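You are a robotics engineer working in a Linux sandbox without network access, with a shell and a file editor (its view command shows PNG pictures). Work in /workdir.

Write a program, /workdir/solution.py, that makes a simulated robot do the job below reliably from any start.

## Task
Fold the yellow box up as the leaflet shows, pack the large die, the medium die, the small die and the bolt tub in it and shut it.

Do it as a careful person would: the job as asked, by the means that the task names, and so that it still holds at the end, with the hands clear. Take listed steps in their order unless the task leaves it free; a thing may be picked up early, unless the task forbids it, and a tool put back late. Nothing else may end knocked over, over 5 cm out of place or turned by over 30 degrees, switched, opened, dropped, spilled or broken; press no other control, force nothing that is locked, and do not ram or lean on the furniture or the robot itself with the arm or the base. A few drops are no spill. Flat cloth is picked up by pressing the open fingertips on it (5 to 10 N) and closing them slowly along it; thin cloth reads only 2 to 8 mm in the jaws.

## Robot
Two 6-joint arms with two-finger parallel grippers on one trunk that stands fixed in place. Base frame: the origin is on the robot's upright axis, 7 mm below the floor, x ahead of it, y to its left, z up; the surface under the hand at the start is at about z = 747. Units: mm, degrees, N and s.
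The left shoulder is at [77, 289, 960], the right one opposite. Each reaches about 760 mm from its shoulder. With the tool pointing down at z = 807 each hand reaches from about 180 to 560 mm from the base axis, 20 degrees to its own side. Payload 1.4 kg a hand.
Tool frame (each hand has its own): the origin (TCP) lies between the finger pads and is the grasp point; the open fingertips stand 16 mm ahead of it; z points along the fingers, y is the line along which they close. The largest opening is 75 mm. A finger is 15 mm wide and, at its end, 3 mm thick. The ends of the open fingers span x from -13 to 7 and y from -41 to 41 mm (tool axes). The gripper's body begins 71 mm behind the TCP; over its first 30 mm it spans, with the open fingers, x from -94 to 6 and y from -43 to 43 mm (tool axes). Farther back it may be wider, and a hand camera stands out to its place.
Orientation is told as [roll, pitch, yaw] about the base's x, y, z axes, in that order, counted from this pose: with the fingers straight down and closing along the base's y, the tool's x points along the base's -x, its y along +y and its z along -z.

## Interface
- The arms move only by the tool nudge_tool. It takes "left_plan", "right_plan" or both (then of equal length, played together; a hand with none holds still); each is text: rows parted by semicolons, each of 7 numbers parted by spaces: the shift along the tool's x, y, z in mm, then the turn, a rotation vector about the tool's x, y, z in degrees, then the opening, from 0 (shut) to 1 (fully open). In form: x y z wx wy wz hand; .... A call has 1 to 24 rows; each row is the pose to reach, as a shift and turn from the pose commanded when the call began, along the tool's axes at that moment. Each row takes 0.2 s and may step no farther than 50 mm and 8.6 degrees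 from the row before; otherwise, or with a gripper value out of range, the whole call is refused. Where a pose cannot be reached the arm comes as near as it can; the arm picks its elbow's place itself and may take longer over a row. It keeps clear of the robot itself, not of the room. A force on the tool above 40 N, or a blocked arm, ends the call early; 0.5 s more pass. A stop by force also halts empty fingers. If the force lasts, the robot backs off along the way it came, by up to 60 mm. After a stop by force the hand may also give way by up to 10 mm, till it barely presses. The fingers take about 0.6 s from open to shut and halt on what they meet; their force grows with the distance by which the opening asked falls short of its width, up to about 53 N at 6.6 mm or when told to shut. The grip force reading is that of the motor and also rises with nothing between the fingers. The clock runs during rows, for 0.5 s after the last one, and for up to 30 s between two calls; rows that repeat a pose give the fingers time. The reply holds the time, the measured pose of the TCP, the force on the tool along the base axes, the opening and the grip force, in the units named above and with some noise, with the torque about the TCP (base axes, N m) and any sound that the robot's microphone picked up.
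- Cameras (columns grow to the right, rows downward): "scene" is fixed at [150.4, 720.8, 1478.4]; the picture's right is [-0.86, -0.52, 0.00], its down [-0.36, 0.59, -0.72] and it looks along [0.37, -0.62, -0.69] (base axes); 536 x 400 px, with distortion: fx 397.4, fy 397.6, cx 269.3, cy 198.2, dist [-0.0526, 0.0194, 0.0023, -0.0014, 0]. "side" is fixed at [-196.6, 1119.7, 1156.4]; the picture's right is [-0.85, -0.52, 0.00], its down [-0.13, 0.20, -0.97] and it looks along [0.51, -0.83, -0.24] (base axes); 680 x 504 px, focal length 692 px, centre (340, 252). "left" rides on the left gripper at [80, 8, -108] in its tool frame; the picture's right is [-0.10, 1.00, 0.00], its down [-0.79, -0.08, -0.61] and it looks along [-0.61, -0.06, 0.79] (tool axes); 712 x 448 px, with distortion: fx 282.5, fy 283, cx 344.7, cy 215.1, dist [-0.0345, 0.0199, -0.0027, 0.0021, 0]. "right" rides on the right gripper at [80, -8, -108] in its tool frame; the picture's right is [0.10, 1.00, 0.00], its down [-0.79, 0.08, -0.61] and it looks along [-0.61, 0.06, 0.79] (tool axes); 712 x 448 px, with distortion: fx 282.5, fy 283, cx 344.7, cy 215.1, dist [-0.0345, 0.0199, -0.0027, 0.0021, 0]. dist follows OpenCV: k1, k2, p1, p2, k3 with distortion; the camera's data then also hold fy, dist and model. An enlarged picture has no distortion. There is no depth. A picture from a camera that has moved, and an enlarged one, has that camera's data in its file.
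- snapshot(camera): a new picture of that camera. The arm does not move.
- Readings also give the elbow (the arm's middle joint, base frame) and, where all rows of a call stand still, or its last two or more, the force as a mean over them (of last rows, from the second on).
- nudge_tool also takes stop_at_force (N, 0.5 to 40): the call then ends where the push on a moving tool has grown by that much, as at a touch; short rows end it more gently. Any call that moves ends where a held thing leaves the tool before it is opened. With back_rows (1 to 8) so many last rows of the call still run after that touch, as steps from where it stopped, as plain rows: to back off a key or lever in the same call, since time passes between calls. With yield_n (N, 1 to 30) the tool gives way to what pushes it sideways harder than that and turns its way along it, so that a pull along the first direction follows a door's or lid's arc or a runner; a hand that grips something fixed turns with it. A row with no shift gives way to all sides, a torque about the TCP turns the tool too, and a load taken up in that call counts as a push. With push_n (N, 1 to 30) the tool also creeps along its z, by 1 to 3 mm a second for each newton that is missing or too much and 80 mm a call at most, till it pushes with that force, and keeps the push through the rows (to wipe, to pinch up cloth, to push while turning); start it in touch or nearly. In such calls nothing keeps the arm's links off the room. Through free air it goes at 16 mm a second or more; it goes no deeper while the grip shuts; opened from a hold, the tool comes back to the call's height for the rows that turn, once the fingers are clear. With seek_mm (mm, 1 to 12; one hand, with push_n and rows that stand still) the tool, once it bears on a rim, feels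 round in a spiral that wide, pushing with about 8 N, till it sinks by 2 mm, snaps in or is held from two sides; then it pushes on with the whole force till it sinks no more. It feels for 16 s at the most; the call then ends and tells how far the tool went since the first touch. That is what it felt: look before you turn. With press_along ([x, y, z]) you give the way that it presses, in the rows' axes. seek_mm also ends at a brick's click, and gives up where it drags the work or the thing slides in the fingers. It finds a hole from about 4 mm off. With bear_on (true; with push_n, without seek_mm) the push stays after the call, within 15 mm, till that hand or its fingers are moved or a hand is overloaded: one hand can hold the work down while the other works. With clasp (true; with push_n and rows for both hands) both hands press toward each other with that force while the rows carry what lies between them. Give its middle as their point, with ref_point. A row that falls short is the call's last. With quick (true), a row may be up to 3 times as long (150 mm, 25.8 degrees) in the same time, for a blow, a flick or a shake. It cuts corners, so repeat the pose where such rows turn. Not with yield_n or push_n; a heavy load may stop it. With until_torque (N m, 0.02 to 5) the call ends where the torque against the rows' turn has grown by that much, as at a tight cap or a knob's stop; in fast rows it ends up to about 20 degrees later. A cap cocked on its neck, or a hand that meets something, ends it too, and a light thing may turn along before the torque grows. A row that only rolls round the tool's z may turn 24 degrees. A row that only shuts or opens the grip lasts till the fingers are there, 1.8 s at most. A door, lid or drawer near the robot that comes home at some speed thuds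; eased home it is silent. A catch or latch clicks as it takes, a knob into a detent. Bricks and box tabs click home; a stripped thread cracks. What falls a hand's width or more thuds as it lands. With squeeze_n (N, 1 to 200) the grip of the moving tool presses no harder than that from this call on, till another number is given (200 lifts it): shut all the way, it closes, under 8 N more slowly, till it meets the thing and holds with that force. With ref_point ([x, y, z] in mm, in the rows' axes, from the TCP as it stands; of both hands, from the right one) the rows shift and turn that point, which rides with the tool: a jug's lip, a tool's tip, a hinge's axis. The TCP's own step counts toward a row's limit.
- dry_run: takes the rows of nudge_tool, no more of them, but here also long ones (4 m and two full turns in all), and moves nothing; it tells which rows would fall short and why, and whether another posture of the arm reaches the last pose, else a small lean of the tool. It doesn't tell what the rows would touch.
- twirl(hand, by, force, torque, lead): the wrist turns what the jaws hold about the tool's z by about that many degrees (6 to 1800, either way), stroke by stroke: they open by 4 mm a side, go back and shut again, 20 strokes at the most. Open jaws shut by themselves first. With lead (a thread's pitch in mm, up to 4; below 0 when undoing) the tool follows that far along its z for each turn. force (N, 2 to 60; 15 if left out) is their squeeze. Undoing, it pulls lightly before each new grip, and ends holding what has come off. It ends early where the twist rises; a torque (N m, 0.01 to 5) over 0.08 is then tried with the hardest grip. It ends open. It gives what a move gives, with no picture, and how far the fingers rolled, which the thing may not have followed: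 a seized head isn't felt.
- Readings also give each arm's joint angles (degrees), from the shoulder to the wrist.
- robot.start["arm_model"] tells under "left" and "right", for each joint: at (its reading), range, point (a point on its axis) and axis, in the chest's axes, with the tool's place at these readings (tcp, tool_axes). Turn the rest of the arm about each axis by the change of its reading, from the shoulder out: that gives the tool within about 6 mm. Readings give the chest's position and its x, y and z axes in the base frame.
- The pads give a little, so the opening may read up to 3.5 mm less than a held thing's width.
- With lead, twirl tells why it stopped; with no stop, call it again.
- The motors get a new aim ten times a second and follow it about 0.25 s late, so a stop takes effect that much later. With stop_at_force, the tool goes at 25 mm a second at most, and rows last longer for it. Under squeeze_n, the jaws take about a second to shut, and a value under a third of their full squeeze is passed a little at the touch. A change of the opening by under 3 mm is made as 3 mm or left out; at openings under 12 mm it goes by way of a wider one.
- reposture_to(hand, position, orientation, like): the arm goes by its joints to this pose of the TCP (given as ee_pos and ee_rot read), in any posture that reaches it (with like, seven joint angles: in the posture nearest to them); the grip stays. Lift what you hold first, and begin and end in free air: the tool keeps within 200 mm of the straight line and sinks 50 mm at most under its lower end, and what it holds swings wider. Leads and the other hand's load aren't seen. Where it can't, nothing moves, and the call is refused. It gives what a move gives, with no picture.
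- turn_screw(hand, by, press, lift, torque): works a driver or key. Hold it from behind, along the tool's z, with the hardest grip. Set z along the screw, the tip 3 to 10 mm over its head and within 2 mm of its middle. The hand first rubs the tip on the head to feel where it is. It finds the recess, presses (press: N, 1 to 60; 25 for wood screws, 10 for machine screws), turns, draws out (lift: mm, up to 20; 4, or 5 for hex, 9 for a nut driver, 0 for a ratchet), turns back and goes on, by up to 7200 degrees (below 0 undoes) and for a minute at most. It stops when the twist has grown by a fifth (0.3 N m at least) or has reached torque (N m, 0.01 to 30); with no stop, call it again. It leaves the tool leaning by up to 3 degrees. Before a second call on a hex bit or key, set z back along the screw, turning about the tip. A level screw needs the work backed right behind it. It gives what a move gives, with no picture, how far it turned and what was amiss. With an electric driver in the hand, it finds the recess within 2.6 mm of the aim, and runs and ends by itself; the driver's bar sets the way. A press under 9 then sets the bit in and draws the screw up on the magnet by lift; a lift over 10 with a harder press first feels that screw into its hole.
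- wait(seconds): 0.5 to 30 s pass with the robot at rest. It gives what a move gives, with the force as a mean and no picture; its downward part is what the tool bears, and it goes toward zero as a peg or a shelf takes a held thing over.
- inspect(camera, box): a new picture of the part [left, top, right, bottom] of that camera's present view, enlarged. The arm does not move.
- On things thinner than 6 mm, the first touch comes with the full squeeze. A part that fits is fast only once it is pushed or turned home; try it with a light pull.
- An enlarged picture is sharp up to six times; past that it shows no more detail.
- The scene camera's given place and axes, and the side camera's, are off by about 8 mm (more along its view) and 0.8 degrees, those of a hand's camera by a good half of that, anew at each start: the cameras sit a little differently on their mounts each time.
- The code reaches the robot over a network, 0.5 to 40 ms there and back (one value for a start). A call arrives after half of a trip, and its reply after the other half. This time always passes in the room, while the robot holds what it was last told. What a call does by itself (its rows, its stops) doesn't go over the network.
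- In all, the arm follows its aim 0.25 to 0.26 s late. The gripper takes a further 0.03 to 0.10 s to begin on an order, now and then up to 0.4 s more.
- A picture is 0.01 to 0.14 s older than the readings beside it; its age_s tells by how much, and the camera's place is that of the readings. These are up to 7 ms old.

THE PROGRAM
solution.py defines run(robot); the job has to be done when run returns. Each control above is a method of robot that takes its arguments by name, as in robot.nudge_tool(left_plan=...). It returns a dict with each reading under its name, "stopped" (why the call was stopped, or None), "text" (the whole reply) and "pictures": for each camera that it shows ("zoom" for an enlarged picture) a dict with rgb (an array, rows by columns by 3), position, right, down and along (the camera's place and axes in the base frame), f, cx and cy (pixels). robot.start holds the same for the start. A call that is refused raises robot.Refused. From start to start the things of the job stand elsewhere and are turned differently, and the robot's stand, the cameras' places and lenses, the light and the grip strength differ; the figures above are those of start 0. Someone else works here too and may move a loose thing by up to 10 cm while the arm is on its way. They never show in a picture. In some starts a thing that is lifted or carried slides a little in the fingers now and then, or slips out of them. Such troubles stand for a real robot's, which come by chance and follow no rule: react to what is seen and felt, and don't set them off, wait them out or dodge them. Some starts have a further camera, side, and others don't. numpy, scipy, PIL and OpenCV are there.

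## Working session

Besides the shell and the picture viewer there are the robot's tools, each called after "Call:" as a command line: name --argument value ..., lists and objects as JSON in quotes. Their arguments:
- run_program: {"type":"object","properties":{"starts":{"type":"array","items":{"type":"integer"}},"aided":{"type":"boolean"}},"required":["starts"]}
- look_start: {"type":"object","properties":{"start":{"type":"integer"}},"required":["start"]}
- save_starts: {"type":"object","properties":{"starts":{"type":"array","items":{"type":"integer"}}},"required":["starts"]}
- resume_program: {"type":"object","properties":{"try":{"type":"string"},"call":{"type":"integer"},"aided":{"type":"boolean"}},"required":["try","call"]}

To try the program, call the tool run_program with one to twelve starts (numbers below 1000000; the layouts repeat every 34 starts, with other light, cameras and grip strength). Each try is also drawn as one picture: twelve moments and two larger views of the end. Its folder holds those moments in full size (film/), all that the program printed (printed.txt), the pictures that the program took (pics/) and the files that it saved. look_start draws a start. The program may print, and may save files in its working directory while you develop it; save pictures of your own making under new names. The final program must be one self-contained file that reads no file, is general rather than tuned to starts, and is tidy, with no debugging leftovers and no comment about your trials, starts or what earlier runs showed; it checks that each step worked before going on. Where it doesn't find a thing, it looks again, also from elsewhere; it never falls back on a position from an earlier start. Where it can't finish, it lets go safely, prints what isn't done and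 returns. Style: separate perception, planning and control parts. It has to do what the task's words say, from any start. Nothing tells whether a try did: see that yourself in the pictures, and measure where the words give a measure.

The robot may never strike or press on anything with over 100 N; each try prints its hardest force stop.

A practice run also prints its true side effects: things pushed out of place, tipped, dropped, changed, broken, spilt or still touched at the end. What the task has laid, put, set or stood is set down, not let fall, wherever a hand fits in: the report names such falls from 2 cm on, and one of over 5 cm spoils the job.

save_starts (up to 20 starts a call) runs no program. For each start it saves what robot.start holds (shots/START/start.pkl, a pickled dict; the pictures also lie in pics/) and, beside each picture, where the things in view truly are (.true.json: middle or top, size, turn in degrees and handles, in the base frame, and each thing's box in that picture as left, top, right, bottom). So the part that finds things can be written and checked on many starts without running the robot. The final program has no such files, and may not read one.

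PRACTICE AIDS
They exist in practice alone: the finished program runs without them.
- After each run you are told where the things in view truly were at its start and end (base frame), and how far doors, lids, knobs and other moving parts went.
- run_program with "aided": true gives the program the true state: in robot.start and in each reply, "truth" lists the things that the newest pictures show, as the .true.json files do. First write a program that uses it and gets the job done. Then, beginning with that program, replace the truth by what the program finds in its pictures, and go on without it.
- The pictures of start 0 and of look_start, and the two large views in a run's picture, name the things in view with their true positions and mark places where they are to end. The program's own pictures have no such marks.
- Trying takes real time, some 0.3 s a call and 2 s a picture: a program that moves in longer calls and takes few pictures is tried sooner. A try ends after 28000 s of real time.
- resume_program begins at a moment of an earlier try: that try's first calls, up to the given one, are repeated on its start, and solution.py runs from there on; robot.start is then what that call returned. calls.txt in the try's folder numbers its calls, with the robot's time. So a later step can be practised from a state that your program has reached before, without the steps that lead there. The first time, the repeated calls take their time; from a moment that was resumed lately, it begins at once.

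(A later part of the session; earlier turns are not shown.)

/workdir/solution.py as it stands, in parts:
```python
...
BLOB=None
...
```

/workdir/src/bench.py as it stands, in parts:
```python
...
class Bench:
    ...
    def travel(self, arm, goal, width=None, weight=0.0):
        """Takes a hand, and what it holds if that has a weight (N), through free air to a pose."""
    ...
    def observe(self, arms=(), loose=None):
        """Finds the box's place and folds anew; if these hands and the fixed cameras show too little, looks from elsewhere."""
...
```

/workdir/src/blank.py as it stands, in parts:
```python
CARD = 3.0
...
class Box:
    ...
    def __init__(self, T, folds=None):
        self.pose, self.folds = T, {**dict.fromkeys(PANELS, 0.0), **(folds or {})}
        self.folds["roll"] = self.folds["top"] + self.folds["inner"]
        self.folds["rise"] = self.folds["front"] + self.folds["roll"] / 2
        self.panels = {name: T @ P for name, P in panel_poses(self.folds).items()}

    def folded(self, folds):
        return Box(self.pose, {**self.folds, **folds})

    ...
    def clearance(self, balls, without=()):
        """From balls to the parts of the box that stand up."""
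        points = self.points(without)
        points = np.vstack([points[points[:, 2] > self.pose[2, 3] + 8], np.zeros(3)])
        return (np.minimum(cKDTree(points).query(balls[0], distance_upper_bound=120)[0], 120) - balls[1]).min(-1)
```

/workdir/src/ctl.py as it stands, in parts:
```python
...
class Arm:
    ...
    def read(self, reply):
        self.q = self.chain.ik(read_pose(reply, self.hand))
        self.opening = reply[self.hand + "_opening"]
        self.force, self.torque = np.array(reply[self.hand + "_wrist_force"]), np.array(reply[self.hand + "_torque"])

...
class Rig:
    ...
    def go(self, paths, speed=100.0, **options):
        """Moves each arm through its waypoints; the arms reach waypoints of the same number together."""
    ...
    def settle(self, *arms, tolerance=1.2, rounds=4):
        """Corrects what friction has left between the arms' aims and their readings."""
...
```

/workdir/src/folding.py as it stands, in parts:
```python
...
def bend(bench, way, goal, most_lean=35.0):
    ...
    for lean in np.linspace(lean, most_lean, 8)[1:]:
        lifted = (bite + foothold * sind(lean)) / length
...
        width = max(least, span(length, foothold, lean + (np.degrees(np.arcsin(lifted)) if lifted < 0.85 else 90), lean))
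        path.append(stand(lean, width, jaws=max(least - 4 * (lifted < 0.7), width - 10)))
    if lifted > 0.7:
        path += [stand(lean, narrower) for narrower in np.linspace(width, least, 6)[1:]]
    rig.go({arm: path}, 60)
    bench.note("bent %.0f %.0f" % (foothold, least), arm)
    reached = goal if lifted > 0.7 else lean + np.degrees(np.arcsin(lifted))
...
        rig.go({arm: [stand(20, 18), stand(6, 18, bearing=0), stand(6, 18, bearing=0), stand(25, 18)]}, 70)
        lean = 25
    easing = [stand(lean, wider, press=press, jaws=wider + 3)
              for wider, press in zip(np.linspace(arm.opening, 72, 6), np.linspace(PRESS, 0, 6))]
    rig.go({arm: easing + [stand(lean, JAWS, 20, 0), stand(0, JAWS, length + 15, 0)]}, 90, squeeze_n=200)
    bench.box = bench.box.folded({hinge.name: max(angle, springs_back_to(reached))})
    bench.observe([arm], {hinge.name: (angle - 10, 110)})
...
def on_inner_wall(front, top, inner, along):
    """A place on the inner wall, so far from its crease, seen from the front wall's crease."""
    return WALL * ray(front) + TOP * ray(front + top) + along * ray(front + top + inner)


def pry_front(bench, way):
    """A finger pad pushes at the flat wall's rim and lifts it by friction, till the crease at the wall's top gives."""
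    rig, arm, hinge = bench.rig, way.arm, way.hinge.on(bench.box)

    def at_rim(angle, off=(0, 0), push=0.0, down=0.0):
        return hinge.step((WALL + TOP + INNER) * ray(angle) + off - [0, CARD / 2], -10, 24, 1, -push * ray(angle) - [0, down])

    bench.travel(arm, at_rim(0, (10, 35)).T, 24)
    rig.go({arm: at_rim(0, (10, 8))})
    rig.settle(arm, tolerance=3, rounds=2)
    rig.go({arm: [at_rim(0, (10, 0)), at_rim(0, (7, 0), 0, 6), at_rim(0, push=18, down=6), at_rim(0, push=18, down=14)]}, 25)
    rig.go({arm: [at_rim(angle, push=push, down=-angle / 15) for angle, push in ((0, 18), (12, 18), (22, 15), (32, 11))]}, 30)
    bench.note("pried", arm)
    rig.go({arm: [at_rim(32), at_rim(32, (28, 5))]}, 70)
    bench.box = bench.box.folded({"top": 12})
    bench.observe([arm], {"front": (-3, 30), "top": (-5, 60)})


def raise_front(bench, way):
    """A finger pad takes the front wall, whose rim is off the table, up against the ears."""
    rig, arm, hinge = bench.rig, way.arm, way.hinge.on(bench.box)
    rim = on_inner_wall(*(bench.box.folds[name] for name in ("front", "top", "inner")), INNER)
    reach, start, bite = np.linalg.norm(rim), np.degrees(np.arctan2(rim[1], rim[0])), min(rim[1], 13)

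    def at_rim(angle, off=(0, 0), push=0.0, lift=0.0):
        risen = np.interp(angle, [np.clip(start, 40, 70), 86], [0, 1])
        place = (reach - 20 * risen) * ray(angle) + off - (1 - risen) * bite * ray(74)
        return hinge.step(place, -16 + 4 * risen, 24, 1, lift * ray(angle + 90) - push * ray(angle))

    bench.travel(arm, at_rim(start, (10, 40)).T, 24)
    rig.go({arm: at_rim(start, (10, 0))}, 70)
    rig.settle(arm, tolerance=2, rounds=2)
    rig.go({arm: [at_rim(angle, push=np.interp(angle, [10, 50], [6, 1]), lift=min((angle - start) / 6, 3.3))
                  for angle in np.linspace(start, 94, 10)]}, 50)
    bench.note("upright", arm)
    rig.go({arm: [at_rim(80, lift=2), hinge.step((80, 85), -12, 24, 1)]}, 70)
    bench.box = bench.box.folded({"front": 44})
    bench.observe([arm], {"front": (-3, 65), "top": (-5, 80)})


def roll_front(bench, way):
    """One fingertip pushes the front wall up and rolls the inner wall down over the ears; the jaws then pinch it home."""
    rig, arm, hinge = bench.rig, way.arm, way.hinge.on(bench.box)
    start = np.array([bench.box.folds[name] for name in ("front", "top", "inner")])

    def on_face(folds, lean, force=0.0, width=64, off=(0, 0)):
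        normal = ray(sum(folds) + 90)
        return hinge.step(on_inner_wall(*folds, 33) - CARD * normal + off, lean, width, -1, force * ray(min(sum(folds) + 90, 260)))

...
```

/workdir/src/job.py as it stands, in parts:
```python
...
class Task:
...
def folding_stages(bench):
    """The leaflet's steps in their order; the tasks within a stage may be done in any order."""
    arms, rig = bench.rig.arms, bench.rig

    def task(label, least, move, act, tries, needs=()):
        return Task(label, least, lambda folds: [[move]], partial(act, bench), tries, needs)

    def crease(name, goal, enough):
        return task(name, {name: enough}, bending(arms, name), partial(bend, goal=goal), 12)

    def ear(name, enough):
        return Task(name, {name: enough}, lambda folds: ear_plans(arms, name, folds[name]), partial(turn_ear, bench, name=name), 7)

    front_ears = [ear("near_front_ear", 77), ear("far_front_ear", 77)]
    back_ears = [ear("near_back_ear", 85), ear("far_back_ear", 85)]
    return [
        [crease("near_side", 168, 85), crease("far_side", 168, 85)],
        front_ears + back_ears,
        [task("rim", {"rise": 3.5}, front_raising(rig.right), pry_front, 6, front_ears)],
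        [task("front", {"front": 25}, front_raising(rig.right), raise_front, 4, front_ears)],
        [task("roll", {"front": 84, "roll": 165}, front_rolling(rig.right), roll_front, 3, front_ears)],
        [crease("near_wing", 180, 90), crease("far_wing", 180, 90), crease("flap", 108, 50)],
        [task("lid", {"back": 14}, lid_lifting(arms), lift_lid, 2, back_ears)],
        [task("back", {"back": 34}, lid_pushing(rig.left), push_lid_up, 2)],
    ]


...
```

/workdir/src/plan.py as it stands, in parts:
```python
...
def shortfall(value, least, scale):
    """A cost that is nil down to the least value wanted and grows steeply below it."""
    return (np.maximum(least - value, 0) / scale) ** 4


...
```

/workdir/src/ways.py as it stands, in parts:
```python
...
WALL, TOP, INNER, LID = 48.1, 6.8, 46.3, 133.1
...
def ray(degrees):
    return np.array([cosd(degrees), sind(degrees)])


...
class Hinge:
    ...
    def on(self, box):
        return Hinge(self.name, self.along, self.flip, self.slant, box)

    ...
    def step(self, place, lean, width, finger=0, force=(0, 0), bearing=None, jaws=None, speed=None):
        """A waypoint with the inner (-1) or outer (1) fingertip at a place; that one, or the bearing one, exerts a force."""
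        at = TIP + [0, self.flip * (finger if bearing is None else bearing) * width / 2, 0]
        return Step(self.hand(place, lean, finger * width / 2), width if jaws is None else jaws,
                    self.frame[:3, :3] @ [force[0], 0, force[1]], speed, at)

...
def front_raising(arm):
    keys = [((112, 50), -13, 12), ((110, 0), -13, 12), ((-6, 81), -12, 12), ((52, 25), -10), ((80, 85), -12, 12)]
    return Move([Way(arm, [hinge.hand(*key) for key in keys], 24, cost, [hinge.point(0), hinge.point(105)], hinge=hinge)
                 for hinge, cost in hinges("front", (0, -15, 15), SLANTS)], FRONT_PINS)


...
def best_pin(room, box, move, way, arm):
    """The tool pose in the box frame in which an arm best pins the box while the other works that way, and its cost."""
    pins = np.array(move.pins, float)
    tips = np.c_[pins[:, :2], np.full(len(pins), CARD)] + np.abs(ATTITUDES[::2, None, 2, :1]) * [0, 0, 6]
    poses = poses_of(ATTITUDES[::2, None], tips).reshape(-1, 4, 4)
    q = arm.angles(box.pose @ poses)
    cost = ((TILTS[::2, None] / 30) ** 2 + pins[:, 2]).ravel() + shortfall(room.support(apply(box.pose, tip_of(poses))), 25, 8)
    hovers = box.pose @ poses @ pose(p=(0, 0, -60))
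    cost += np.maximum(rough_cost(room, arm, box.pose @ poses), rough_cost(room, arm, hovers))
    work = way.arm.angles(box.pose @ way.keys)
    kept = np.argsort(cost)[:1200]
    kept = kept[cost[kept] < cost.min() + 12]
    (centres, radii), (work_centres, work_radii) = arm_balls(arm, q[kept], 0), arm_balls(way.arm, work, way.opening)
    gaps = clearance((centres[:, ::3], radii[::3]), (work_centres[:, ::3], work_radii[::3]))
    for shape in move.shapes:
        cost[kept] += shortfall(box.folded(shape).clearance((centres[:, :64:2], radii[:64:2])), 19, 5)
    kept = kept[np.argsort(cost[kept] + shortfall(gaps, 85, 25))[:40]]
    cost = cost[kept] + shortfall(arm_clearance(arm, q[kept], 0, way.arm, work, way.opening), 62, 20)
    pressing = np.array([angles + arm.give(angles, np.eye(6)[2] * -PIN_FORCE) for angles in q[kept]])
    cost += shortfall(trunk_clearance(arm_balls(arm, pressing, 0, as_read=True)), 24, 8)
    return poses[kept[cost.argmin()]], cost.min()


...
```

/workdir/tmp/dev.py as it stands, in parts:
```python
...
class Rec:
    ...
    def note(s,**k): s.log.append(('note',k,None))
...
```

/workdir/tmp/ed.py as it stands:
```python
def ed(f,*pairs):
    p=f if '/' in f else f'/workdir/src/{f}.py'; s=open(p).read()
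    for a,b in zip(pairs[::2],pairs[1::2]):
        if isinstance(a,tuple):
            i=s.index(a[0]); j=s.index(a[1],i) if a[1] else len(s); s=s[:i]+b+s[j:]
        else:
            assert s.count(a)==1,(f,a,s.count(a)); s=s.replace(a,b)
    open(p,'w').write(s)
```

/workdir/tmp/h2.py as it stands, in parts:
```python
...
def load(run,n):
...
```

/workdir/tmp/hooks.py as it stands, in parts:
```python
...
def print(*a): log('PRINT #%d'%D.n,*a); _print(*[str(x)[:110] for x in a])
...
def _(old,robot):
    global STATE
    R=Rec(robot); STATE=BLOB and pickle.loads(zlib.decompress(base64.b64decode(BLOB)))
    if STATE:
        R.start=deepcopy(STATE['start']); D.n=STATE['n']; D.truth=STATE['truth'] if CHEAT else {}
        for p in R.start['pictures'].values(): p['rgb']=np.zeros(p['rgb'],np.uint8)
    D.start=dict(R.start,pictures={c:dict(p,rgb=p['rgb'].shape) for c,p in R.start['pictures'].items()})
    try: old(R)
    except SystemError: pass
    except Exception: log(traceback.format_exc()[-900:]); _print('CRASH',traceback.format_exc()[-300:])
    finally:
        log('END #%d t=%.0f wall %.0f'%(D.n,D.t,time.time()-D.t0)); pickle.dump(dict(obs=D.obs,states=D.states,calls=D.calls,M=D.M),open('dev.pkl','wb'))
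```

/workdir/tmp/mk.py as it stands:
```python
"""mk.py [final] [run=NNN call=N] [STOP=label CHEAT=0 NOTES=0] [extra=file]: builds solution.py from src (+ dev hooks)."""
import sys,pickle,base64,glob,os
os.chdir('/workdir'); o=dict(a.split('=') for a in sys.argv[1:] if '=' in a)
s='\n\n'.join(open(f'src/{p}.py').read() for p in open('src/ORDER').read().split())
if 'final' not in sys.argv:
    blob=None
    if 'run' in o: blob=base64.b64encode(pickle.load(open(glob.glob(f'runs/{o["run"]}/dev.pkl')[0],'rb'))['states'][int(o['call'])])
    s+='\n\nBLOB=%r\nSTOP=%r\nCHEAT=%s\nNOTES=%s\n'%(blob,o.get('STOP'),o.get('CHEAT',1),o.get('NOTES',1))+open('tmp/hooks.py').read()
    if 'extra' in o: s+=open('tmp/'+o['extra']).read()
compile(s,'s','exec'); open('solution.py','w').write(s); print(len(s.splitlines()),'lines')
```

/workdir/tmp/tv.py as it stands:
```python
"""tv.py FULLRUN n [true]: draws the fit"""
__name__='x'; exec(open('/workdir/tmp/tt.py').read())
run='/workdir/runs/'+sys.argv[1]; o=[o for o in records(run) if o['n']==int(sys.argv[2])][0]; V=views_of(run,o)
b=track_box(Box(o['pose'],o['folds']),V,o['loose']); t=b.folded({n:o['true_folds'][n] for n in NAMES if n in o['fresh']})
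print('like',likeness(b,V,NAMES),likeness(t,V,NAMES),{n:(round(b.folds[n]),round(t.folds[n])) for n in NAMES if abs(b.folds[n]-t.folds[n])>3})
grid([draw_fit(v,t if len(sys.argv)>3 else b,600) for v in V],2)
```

```bash
cd /workdir && cat > tmp/e.py <<'EOF'
exec(open('tmp/ed.py').read())
ed('ways','''    for shape in move.shapes:
''','''    cost[kept] += shortfall(room.clearance((centres, radii)), 16, 7)
    for shape in move.shapes:
''')
ed('folding','''    bench.note("bent %.0f %.0f" % (foothold, least), arm)
''','',('def pry_front','def roll_front'),'''def raise_front(bench, way):
    """A finger pad takes the front wall up against the ears; a rim that lies flat is held by pushing hard at it."""
    rig, arm, hinge = bench.rig, way.arm, way.hinge.on(bench.box)
    rim = on_inner_wall(*(bench.box.folds[name] for name in ("front", "top", "inner")), INNER)
    flat = rim[1] < 10
    reach, start, bite = np.linalg.norm(rim), 0 if flat else np.degrees(np.arctan2(rim[1], rim[0])), CARD / 2 if flat else min(rim[1], 13)

    def at_rim(angle, off=(0, 0), push=0.0, lift=0.0):
        risen = np.interp(angle, [np.clip(start, 45, 70), 86], [0, 1])
        place = (reach - 20 * risen) * ray(angle) + off - (1 - risen) * bite * ray(76)
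        return hinge.step(place, -10 if flat else -15, 24, 1, lift * ray(angle + 90) - push * ray(angle))

    bench.travel(arm, at_rim(start, (10, 40)).T, 24)
    rig.go({arm: at_rim(start, (10, 8))}, 70)
    rig.settle(arm, tolerance=2.5, rounds=2)
    pressing = [at_rim(0, (7, 0), 0, -6), at_rim(0, push=18, lift=-6), at_rim(0, push=18, lift=-14)] if flat else []
    rig.go({arm: [at_rim(start, (10, 0))] + pressing}, 25)
    pushes = (18, 11, 7, 1) if flat else (6, 4, 1, 1)
    rig.go({arm: [at_rim(angle, push=np.interp(angle, (12, 32, 60, 86), pushes), lift=min((angle - start) / 14, 3.3))
                  for angle in np.linspace(start, 94, 10)]}, 30)
    bench.note("upright", arm)
    rig.go({arm: [at_rim(84, lift=2), hinge.step((60, 90), -12, 24, 1), hinge.step((75, 115), -12, 24, 1)]}, 70)
    bench.box = bench.box.folded({"front": 44})
    bench.observe([arm], {"front": (-3, 65), "top": (-5, 80)})


''')
ed('job','168, 85), crease("far_side", 168, 85)','168, 81), crease("far_side", 168, 81)',
'''        [task("rim", {"rise": 3.5}, front_raising(rig.right), pry_front, 6, front_ears)],
''','','raise_front, 4,','raise_front, 7,')
ed('blank','''        self.folds["rise"] = self.folds["front"] + self.folds["roll"] / 2
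''','')
ed('tmp/mk.py',("    if 'run' in o","    s+='"),'''    if 'at' in o:
        blob={}
        for x in o['at'].split(','):
            r,n=x.split(':'); d=pickle.load(open(f'runs/{r}/dev.pkl','rb'))
            blob[[c[2]['t'] for c in d['calls'] if c[0]<=int(n) and 't' in c[2]][-1]]=base64.b64encode(d['states'][int(n)])
''')
ed('tmp/hooks.py','base64.b64decode(BLOB)',"base64.b64decode(BLOB[min(BLOB,key=lambda t:abs(t-robot.start['t']))] if len(BLOB)>1 else [*BLOB.values()][0])")
EOF
python tmp/e.py && python tmp/mk.py at=110_start21:482,110_start7:495 && grep -n "^48[12] \|^ *48[12]\b" runs/110_start21/calls.txt | cut -c1-150; python - <<'EOF'
import pickle
d=pickle.load(open('/workdir/runs/110_start21/dev.pkl','rb')); print([(c[0],c[1],list(c[2])[:6]) for c in d['calls'] if c[0] in(481,482)])
EOF
```

```text
2425 lines
481:481 949.1 s inspect
482:482 949.1 s inspect
[(481, 'inspect', ['stopped', '2.40 times; it has an f, cx and cy of its own', 'truth']), (482, 'inspect', ['stopped', '3.76 times; it has an f, cx and cy of its own', 'truth'])]
```

```bash
cd /workdir && cat > tmp/e.py <<'EOF'
exec(open('tmp/ed.py').read())
ed('tmp/mk.py',"blob[[c[2]['t'] for c in d['calls'] if c[0]<=int(n) and 't' in c[2]][-1]]=","import zlib; P=pickle.loads(zlib.decompress(d['states'][int(n)]))['start']['pictures']\n            blob[([c[2]['t'] for c in d['calls'] if c[0]<=int(n) and 't' in c[2]]+[0])[-1 if int(n)<d['calls'][0][0] else -2],tuple(float(sum(p['position'])) for p in P.values())]=")
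ed('tmp/hooks.py',"key=lambda t:abs(t-robot.start['t']))","key=lambda k:abs(k[0]-robot.start['t']) if 't' in robot.start else min(abs(x-sum(p['position'])) for x in k[1] for p in robot.start['pictures'].values()))")
EOF
python tmp/e.py && python tmp/mk.py at=110_start21:482,110_start7:495
```

```text
2425 lines
```

Call:
resume_program --try "110_start21" --call 482 --aided true

```text
start 21: the program ran to its end; ended at 1179 s after 138 calls; force stops 0; side effects: none; picture: runs/111_start21/film.png
truly, at the start (base frame, mm): yellow box middle [431.0, 101.0, 747.0], turned 10.0 degrees; large die middle [468.0, -178.0, 762.0], turned -132.0 degrees; yellow box inside top [431.0, 102.0, 748.0], turned 10.0 degrees; medium die middle [274.0, -77.0, 760.0], turned 166.0 degrees; small die middle [359.0, -219.0, 759.0], turned 170.0 degrees; bolt tub middle [445.0, -95.0, 761.0], turned 6.0 degrees; yellow box left side middle [322.0, 82.0, 747.0], turned to 0.0 degrees (shut 90.0, open 0.0); yellow box left back ear middle [306.0, 176.0, 747.0], turned to 0.0 degrees (shut 90.0, open 0.0); yellow box left front ear middle [339.0, -14.0, 747.0], turned to -0.0 degrees (shut 90.0, open 0.0); yellow box back wall middle [415.0, 195.0, 747.0], turned to -0.0 degrees (shut 90.0, open 0.0); yellow box front wall middle [448.0, 6.0, 747.0], turned to -0.0 degrees (shut 90.0, open 0.0); yellow box wall top middle [452.0, -21.0, 747.0], turned to -0.0 degrees (shut 90.0, open 0.0); yellow box left lid wing middle [300.0, 270.0, 747.0], turned to 0.0 degrees (shut 90.0, open 0.0); yellow box inner wall middle [457.0, -47.0, 747.0], turned to 0.0 degrees (shut 90.0, open 0.0); yellow box lid middle [399.0, 284.0, 747.0], turned to -0.0 degrees (shut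 90.0, open 0.0); yellow box right side middle [540.0, 120.0, 747.0], turned to 0.0 degrees (shut 90.0, open 0.0)
truly, at the end (base frame, mm): yellow box middle [407.0, 124.0, 747.0], turned -28.0 degrees; large die middle [468.0, -178.0, 762.0], turned -132.0 degrees; yellow box inside top [408.0, 125.0, 748.0], turned -28.0 degrees; medium die middle [274.0, -77.0, 760.0], turned 166.0 degrees; small die middle [359.0, -219.0, 759.0], turned 170.0 degrees; bolt tub middle [445.0, -95.0, 761.0], turned 6.0 degrees; yellow box left lid wing middle [406.0, 338.0, 747.0], turned to 0.0 degrees (shut 90.0, open 0.0); yellow box left back ear middle [383.0, 213.0, 774.0], turned to 90.5 degrees (shut 90.0, open 0.0); yellow box lid middle [493.0, 289.0, 747.0], turned to -0.0 degrees (shut 90.0, open 0.0); yellow box lid flap middle [533.0, 365.0, 747.0], turned to 0.1 degrees (shut 90.0, open 0.0); yellow box left side middle [328.0, 165.0, 771.0], turned to 84.1 degrees (shut 90.0, open 0.0); yellow box back wall middle [451.0, 209.0, 747.0], turned to 0.0 degrees (shut 90.0, open 0.0); yellow box right back ear middle [492.0, 155.0, 773.0], turned to 92.5 degrees (shut 90.0, open 0.0); caddy middle [486.0, 637.0, 758.0], turned -95.0 degrees; yellow box right lid wing middle [583.0, 245.0, 747.0], turned to 0.1 degrees (shut 90.0, open 0.0); yellow box left front ear middle [321.0, 90.0, 774.0], turned to 86.5 degrees (shut 90.0, open 0.0)
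truly, parts that move: yellow box left side turns from 90 (shut) to 0 (open) degrees: 0 at the start, 0 to 144.3 on the way, 84.1 at the end; yellow box left back ear turns from 90 (shut) to 0 (open) degrees: 0 at the start, -20.7 to 164.6 on the way, 90.5 at the end; yellow box left front ear turns from 90 (shut) to 0 (open) degrees: -0 at the start, -20.7 to 164.4 on the way, 86.5 at the end; yellow box back wall turns from 90 (shut) to 0 (open) degrees: -0 at the start, -1.4 to 2 on the way, 0 at the end; yellow box front wall turns from 90 (shut) to 0 (open) degrees: -0 at the start, -5.1 to 91.2 on the way, 51.5 at the end; yellow box wall top turns from 90 (shut) to 0 (open) degrees: -0 at the start, -0.3 to 75.7 on the way, 41.4 at the end; yellow box left lid wing turns from 90 (shut) to 0 (open) degrees: 0 at the start, 0 to 0 on the way, 0 at the end; yellow box inner wall turns from 90 (shut) to 0 (open) degrees: 0 at the start, -1.5 to 110.4 on the way, 63.2 at the end
Not done: the roll does not fold
```

```bash
cd /workdir; python tmp/lg.py 111 | cut -c1-210
```

```text
== 111_start21 
  examined#494 ns=81 nfe=86 nbe=91 fs=84 ffe=79 fbe=92
#494 front r:
   upright#508 tip [  2.4 -41.7  88. ] dev [ 2.4 12.3  3.4] op 23.8  0,1
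#514 front r:
   upright#524 tip [  1.5 -49.7  88.1] dev [1.5 4.3 3.6] op 24.0 front=63 top=56 inner=11 fs=81 ffe=84 fbe=92 29,32
#530 roll r:
   up#543 tip [ -1.  -78.6  75.5] dev [-1.   1.8 -5. ] op 63.8 front=90 top=43 inner=5 nfe=96 ffe=96
   level#545 tip [ -1.9 -68.5  52. ] dev [-1.9 -4.7 -2. ] op 63.8 front=91 top=52 inner=43 ns=84 nfe=98 fs=84 ffe=98
   rolling#547 tip [ -2.7 -58.7   3.4] dev [ -2.7   2.3 -25. ] op 41.8 front=87 top=76 inner=67 ns=88 nfe=89 fs=88 ffe=89
   rolled#550 tip [ -2.5 -60.1   4.2] dev [ -2.5   1.5 -18.2] op 27.5 front=89 top=75 inner=82 ns=88 nfe=90 fs=88 ffe=90
   pinched#552 tip [  1.4 -68.6   7.5] dev [ 1.4 -0.5 -8.1] op 8.4 front=90 top=70 inner=110 ns=88 nfe=90 fs=88 ffe=90
   rocked#555 tip [  0.5 -69.    6.2] dev [ 0.5 -0.9 -9.3] op 8.4 front=90 top=70 inner=110 ns=88 nfe=90 fs=88 ffe=90
   released#557 tip [ -1.2 -74.2  63.2] dev [-1.2 -6.1 -9.4] op 29.9 front=58 top=44 inner=68 ns=84 fs=86 ffe=85
   pressed#564 tip [ -4.6 -67.8  46.1] dev [-4.6 -1.3 -6.5] op 0.0 front=54 top=46 inner=76 ns=90 nfe=89 fs=90 ffe=88
   pressed#566 tip [ -6.6 -70.2  39.1] dev [ -6.6  -3.7 -13.5] op 0.0 front=54 top=46 inner=76 ns=90 nfe=89 fs=90 ffe=88 27,153 [#571 front=50(seen 27) top=41(seen 13) inner=63(seen 140)]
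#572 roll r:
   up#585 tip [ -1.8 -74.9  46.1] dev [-1.8 -8.6 -0.7] op 62.9 front=83 top=45 inner=67 ns=92 nfe=118 ffe=89 fbe=92
   level#587 tip [ -1.4 -73.4  46.2] dev [-1.4 -0.7 16.4] op 62.7 front=84 top=45 inner=67 ns=92 nfe=118 ffe=89 fbe=92
   rolling#589 tip [ -2.9 -62.2  44.1] dev [-2.9 -1.2 15.8] op 41.8 front=84 inner=68 ns=92 nfe=118 ffe=89 fbe=92 32,18 [#594 ag0.62 front=52(seen 32) top=41(seen 18) inner=63(seen 0)]
#595 roll r:
   up#604 tip [ -1.4 -74.8  46. ] dev [-1.4 -8.6 -0.8] op 64.2 front=82 top=45 inner=68 ns=92 nfe=117 ffe=89 fbe=92
   level#606 tip [ -0.8 -73.5  46.2] dev [-0.8 -0.8 16.4] op 64.0 front=83 top=45 inner=68 ns=92 nfe=118 ffe=89 fbe=92
   rolling#608 tip [ -2.4 -61.2  44. ] dev [-2.3 -0.2 15.7] op 41.4 front=84 inner=68 ns=92 nfe=118 ffe=89 fbe=92 34,17 [#613 ag0.62 front=52(seen 34) top=41(seen 11) inner=63(seen 5)]
PRINT #614 Not done: the roll does not fold
END #620 t=1179 wall 1048
```

```bash
cd /workdir && wc -l src/*.py && cat src/folding.py
```

```text
   197 src/bench.py
   127 src/blank.py
    57 src/calib.py
    66 src/cam.py
   206 src/ctl.py
   224 src/folding.py
    87 src/items.py
   161 src/job.py
   176 src/kin.py
   100 src/packing.py
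    53 src/percept.py
   110 src/plan.py
    83 src/shape.py
    60 src/table.py
   166 src/track.py
   365 src/ways.py
  2238 total
PRESS = 24.0


def span(length, foothold, angle, lean):
    """Jaw width that holds a panel at an angle while the inner fingertip stands at the foothold inside its crease."""
    if angle <= 90 + lean:
        return foothold * cosd(lean) + length * cosd(angle - lean) + CARD / 2
    return foothold * cosd(lean) - (foothold * sind(lean) * sind(angle - 90 - lean) - CARD / 2) / cosd(angle - 90 - lean)


def bend(bench, way, goal, most_lean=35.0):
    """Bends a panel up with one hand: one fingertip pins the card inside the crease, the other draws the rim up and over."""
    rig, arm, hinge = bench.rig, way.arm, way.hinge.on(bench.box)
    length, angle = LENGTHS[hinge.name], max(bench.box.folds[hinge.name], 0)
    rim, rise = length * cosd(angle) + CARD / 2, length * sind(angle)
    flat = rise < 4
    foothold = min(20 if flat else length + 5, JAWS - rim - 8)
    width = min(JAWS, foothold + rim + (7 if flat else 12))

    def stand(lean, width, height=CARD / 2, press=PRESS, **more):
        return hinge.step((-foothold, height), lean, width, -1, (0, -press), **more)

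    def inner_share():
        force = hinge.frame[:3, :3].T @ arm.force
        return 0.5 + (hinge.frame[:3, 1] @ arm.torque * 1000 + TIP[2] * force[0]) / max(force[2], 8) / arm.opening

    lean, low = (-7, width * sind(7) - CARD / 2) if flat else (np.interp(angle, [5, 20, 60, 90], [-1, 1, 2, 15]), -1)
    bench.travel(arm, stand(lean, width, rise + 30).T, width)
    rig.go({arm: stand(lean, width, low + max(10, rise + 5), 0)}, 120)
    rig.settle(arm, tolerance=2, rounds=2)
    rig.go({arm: [stand(lean, width, low + 8, 0), stand(lean, width, low - 1, 0, speed=25),
                  stand(lean, width, low, bearing=1 if flat else -1, speed=25)]}, 70)
    for lean in np.arange(-5, 2, 0.7) if flat else ():
        rig.go({arm: stand(lean, width, bearing=0)})
        if inner_share() > 0.4:
            break
    rig.go({arm: [stand(lean - 0.3, width - less, jaws=max(0, foothold + rim - 14), bearing=-0.3) for less in (2, 4, 6, 7, 7, 7)]},
           squeeze_n=13)
    bite, least, path = max(CARD / 2, length * sind(angle - lean) - foothold * sind(lean)), 0, []
    for lean in np.linspace(lean, most_lean, 8)[1:]:
        lifted = (bite + foothold * sind(lean)) / length
        least = max(0, span(length, foothold, min(goal, 168), lean))
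        width = max(least, span(length, foothold, lean + (np.degrees(np.arcsin(lifted)) if lifted < 0.85 else 90), lean))
        path.append(stand(lean, width, jaws=max(least - 4 * (lifted < 0.7), width - 10)))
    if lifted > 0.7:
        path += [stand(lean, narrower) for narrower in np.linspace(width, least, 6)[1:]]
    rig.go({arm: path}, 60)
    reached = goal if lifted > 0.7 else lean + np.degrees(np.arcsin(lifted))
    if reached > 175 and arm.opening < least + 12:
        rig.go({arm: [stand(20, 18), stand(6, 18, bearing=0), stand(6, 18, bearing=0), stand(25, 18)]}, 70)
        lean = 25
    easing = [stand(lean, wider, press=press, jaws=wider + 3)
              for wider, press in zip(np.linspace(arm.opening, 72, 6), np.linspace(PRESS, 0, 6))]
    rig.go({arm: easing + [stand(lean, JAWS, 20, 0), stand(0, JAWS, length + 15, 0)]}, 90, squeeze_n=200)
    bench.box = bench.box.folded({hinge.name: max(angle, springs_back_to(reached))})
    bench.observe([arm], {hinge.name: (angle - 10, 110)})


def turn_ear(bench, way, name):
    """Takes an ear by its faces and turns it in against its wall."""
    rig, arm, box = bench.rig, way.arm, bench.box
    start, side = box.folds[name], box.folds[PANELS[name][0]]
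    heading = start + way.lead

    def grip(angle):
        return box.pose @ ear_grip(name, np.interp(angle, [start, start + 50], [side, 89]), angle, heading, way.flip)

    width = 30 + way.lead / 3
    bench.travel(arm, above(grip(start), 36), width)
    rig.settle(arm, tolerance=2)
    rig.go({arm: grip(start)}, 50)
    rig.go({arm: [Step(grip(heading), 4), Step(grip(heading), 0), grip(heading), grip(heading)]}, 40, squeeze_n=20)
    rest = max(heading, min(way.goal, springs_back_to(way.goal) + 16))
    rig.go({arm: [grip(angle) for angle in np.linspace(heading, way.goal, 14)[1:]]}, 100)
    rig.go({arm: [grip(angle) for angle in np.linspace(way.goal, rest, 6)[1:]]
            + [Step(grip(rest), wider) for wider in (10, 20, 30)] + [above(grip(rest), 45)]}, 90, squeeze_n=200)
    bench.box = box.folded({name: springs_back_to(way.goal)})
    bench.observe([arm], {name: (start - 20, 115)})


def on_inner_wall(front, top, inner, along):
    """A place on the inner wall, so far from its crease, seen from the front wall's crease."""
    return WALL * ray(front) + TOP * ray(front + top) + along * ray(front + top + inner)


def raise_front(bench, way):
    """A finger pad takes the front wall up against the ears; a rim that lies flat is held by pushing hard at it."""
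    rig, arm, hinge = bench.rig, way.arm, way.hinge.on(bench.box)
    rim = on_inner_wall(*(bench.box.folds[name] for name in ("front", "top", "inner")), INNER)
    flat = rim[1] < 10
    reach, start, bite = np.linalg.norm(rim), 0 if flat else np.degrees(np.arctan2(rim[1], rim[0])), CARD / 2 if flat else min(rim[1], 13)

    def at_rim(angle, off=(0, 0), push=0.0, lift=0.0):
        risen = np.interp(angle, [np.clip(start, 45, 70), 86], [0, 1])
        place = (reach - 20 * risen) * ray(angle) + off - (1 - risen) * bite * ray(76)
        return hinge.step(place, -10 if flat else -15, 24, 1, lift * ray(angle + 90) - push * ray(angle))

    bench.travel(arm, at_rim(start, (10, 40)).T, 24)
    rig.go({arm: at_rim(start, (10, 8))}, 70)
    rig.settle(arm, tolerance=2.5, rounds=2)
    pressing = [at_rim(0, (7, 0), 0, -6), at_rim(0, push=18, lift=-6), at_rim(0, push=18, lift=-14)] if flat else []
    rig.go({arm: [at_rim(start, (10, 0))] + pressing}, 25)
    pushes = (18, 11, 7, 1) if flat else (6, 4, 1, 1)
    rig.go({arm: [at_rim(angle, push=np.interp(angle, (12, 32, 60, 86), pushes), lift=min((angle - start) / 14, 3.3))
                  for angle in np.linspace(start, 94, 10)]}, 30)
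    bench.note("upright", arm)
    rig.go({arm: [at_rim(84, lift=2), hinge.step((60, 90), -12, 24, 1), hinge.step((75, 115), -12, 24, 1)]}, 70)
    bench.box = bench.box.folded({"front": 44})
    bench.observe([arm], {"front": (-3, 65), "top": (-5, 80)})


def roll_front(bench, way):
    """One fingertip pushes the front wall up and rolls the inner wall down over the ears; the jaws then pinch it home."""
    rig, arm, hinge = bench.rig, way.arm, way.hinge.on(bench.box)
    start = np.array([bench.box.folds[name] for name in ("front", "top", "inner")])

    def on_face(folds, lean, force=0.0, width=64, off=(0, 0)):
        normal = ray(sum(folds) + 90)
        return hinge.step(on_inner_wall(*folds, 33) - CARD * normal + off, lean, width, -1, force * ray(min(sum(folds) + 90, 260)))

    clear, lean = 18 * ray(sum(start) - 90), np.interp(sum(start), [60, 100], [-20, -5])
    bench.travel(arm, on_face(start, lean, off=clear + [8, 30]).T, 64)
    rig.go({arm: on_face(start, lean, off=clear)}, 70)
    rig.settle(arm, tolerance=2)
    upright = np.maximum(start, (90, 25, 8))
    rig.go({arm: [on_face(start + share * (upright - start), lean + share * (-5 - lean), 5 * share) for share in np.linspace(0, 1, 6)]}, 45)
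    bench.note("up", arm)
    rig.go({arm: [on_face(np.maximum(upright, (90, top, 13)), 0, 8) for top in (50, 75)]}, 40)
    bench.note("level", arm)
    rig.go({arm: [on_face((90, 92, max(20, start[2])), 0, 10, 54), on_face((90, 92, 45), 0, 12, 42)]}, 30)
    bench.note("rolling", arm)
    if hinge.place_of(arm)[0][1] < 36:
        rig.go({arm: on_face((90, 90, 64), 0, 8, 28)}, 30)
        bench.note("rolled", arm)
        rig.go({arm: [hinge.step((-3.4, 13), 0, width) for width in (16, 8, 0, 0)]}, 30)
        bench.note("pinched", arm)
    if 5 < arm.opening < 14:
        press_tabs(bench, arm, hinge)
    else:
        rig.go({arm: [Step(arm.pose, 64), hinge.step((0, 80), 0, 64), hinge.step((40, 115), 0, 64)]}, 50)
    bench.observe([arm], {"front": (0, 92), "top": (0, 185)})


def press_tabs(bench, arm, hinge):
    """Rocks the pinched wall so that its tabs enter their slots, then presses on its top till they have clicked home."""
    rig = bench.rig
    rig.heard = ""
    rig.go({arm: [hinge.step((-3.4, 13), lean, 0, force=(0, -down)) for lean, down in ((-8, 5), (0, 15), (8, 18), (0, 5))]}, 40)
    bench.note("rocked", arm)
    rig.go({arm: [hinge.step((-3.4, 13), 0, width) for width in (9, 13, 30, 30)] + [hinge.step((-3.4, 70), 0, 30)]}, 60)
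    bench.note("released", arm)
    rig.go({arm: [hinge.step((-5, 70), 0, 0), hinge.step((-5, 60), 0, 0)]}, 40)
    rig.settle(arm)
    for down in (20, 29):
        rig.go({arm: [hinge.step((-5, 50), 0, 0, force=(0, -force)) for force in (5, down, down)]}, 20)
        bench.note("pressed", arm)
        if rig.heard.count("click") > 1:
            break
    rig.go({arm: [hinge.step((-5, 52), 0, 0), hinge.step((-5, 80), 0, 0)]}, 60)
    bench.box = bench.box.folded(dict.fromkeys(("front", "top", "inner", "near_side", "far_side", "near_front_ear", "far_front_ear"), 90))


def lift_lid(bench, way, goal=62.0):
    """Takes the flap by its faces and lifts the lid and the back wall off the table."""
    rig, arm, box = bench.rig, way.arm, bench.box
    start, rest = box.folds["back"], springs_back_to(goal)
    bench.travel(arm, flap_grip(way.hinge, box, start, 60), 30)
    rig.settle(arm, tolerance=2)
    rig.go({arm: flap_grip(way.hinge, box, start)}, 50)
    rig.set_grip({arm: 0}, squeeze_n=25)
    rig.go({arm: [flap_grip(way.hinge, box, back) for back in np.linspace(start, goal, 8)[1:]]}, 80)
    bench.note("lifted", arm)
    rig.go({arm: [flap_grip(way.hinge, box, back) for back in np.linspace(goal, rest, 4)[1:]]
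            + [Step(flap_grip(way.hinge, box, rest), width) for width in (10, 20, 30)] + [flap_grip(way.hinge, box, rest, 70)]},
           80, squeeze_n=200)
    bench.box = box.folded({"back": rest - 8})
    bench.observe([arm], {"back": (0, 60), "lid": (-15, 45), "flap": (20, 90)})


def on_lid(hinge, back, lid, along, lean=-40, press=0):
    """The waypoint with shut fingers on the lid's outer face, so far from its crease."""
    return hinge.step(under_lid(back, lid, along), lean, 4, -1, (0, -press), jaws=0)


def raise_back_wall(bench, way):
    """Shut fingers behind the lid push till the back wall stands. Gives their path, the lid's angle and their place on it."""
    hinge, back, lid = way.hinge.on(bench.box), bench.box.folds["back"], bench.box.folds["lid"]
    along, give = (108, 25) if lid < 22 else (25, 4)
    touch = under_lid(back, lid, along)
    outside = np.array([max(under_lid(back, lid, LID)[0], touch[0]) + 30, touch[1] - 6])
    bench.travel(way.arm, hinge.hand(outside + [10, 50], -40), 0)
    arc = [on_lid(hinge, back + share * (92 - back), lid + share * give, along) for share in np.linspace(0, 1, 8)]
    bench.rig.go({way.arm: [hinge.hand(outside, -40)] + arc}, 60)
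    return arc, lid + give, along


def push_lid_up(bench, way):
    """Creases the back wall, so that the lid stays up."""
    arc = raise_back_wall(bench, way)[0]
    bench.note("pushed", way.arm)
    bench.rig.go({way.arm: arc[:1:-1] + [way.hinge.on(bench.box).hand(under_lid(40, 0, LID + 25), -40)]}, 90)
    bench.box = bench.box.folded({"back": 45})
    bench.observe([way.arm], {"back": (10, 80), "lid": (-15, 45)})


def relocate(bench, way, target):
    """Carries the box by a wall, or draws the flat blank along under the fingertips."""
    rig, arm, start = bench.rig, way.arm, bench.box.pose
    hold, hover = way.keys
    bench.make_way(arm, np.array([start @ hold, target @ hold]))
    bench.travel(arm, start @ hover, way.opening)
    rig.settle(arm, tolerance=2)
    rig.go({arm: start @ hold}, 60)
    stops = [blend(start, target, share) @ hold for share in np.linspace(0, 1, 5)]
    if way.grips:
        rig.set_grip({arm: 0}, squeeze_n=28)
        rig.go({arm: [above(T, 7) for T in stops]}, 70, squeeze_n=200)
        rig.settle(arm, tolerance=3)
    else:
        pull = unit(target[:3, 3] - start[:3, 3]) * 3.5
        rig.go({arm: [Step(stops[0], force=(0, 0, -8), speed=25)] + [Step(T, force=pull - [0, 0, 8]) for T in stops[1:]]}, 50)
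    bench.box = bench.box.moved(target)
    rig.go({arm: [Step(stops[-1], speed=30)] + [Step(stops[-1], way.opening)] * 3 + [target @ hover]}, 80)
    bench.observe([arm])
```

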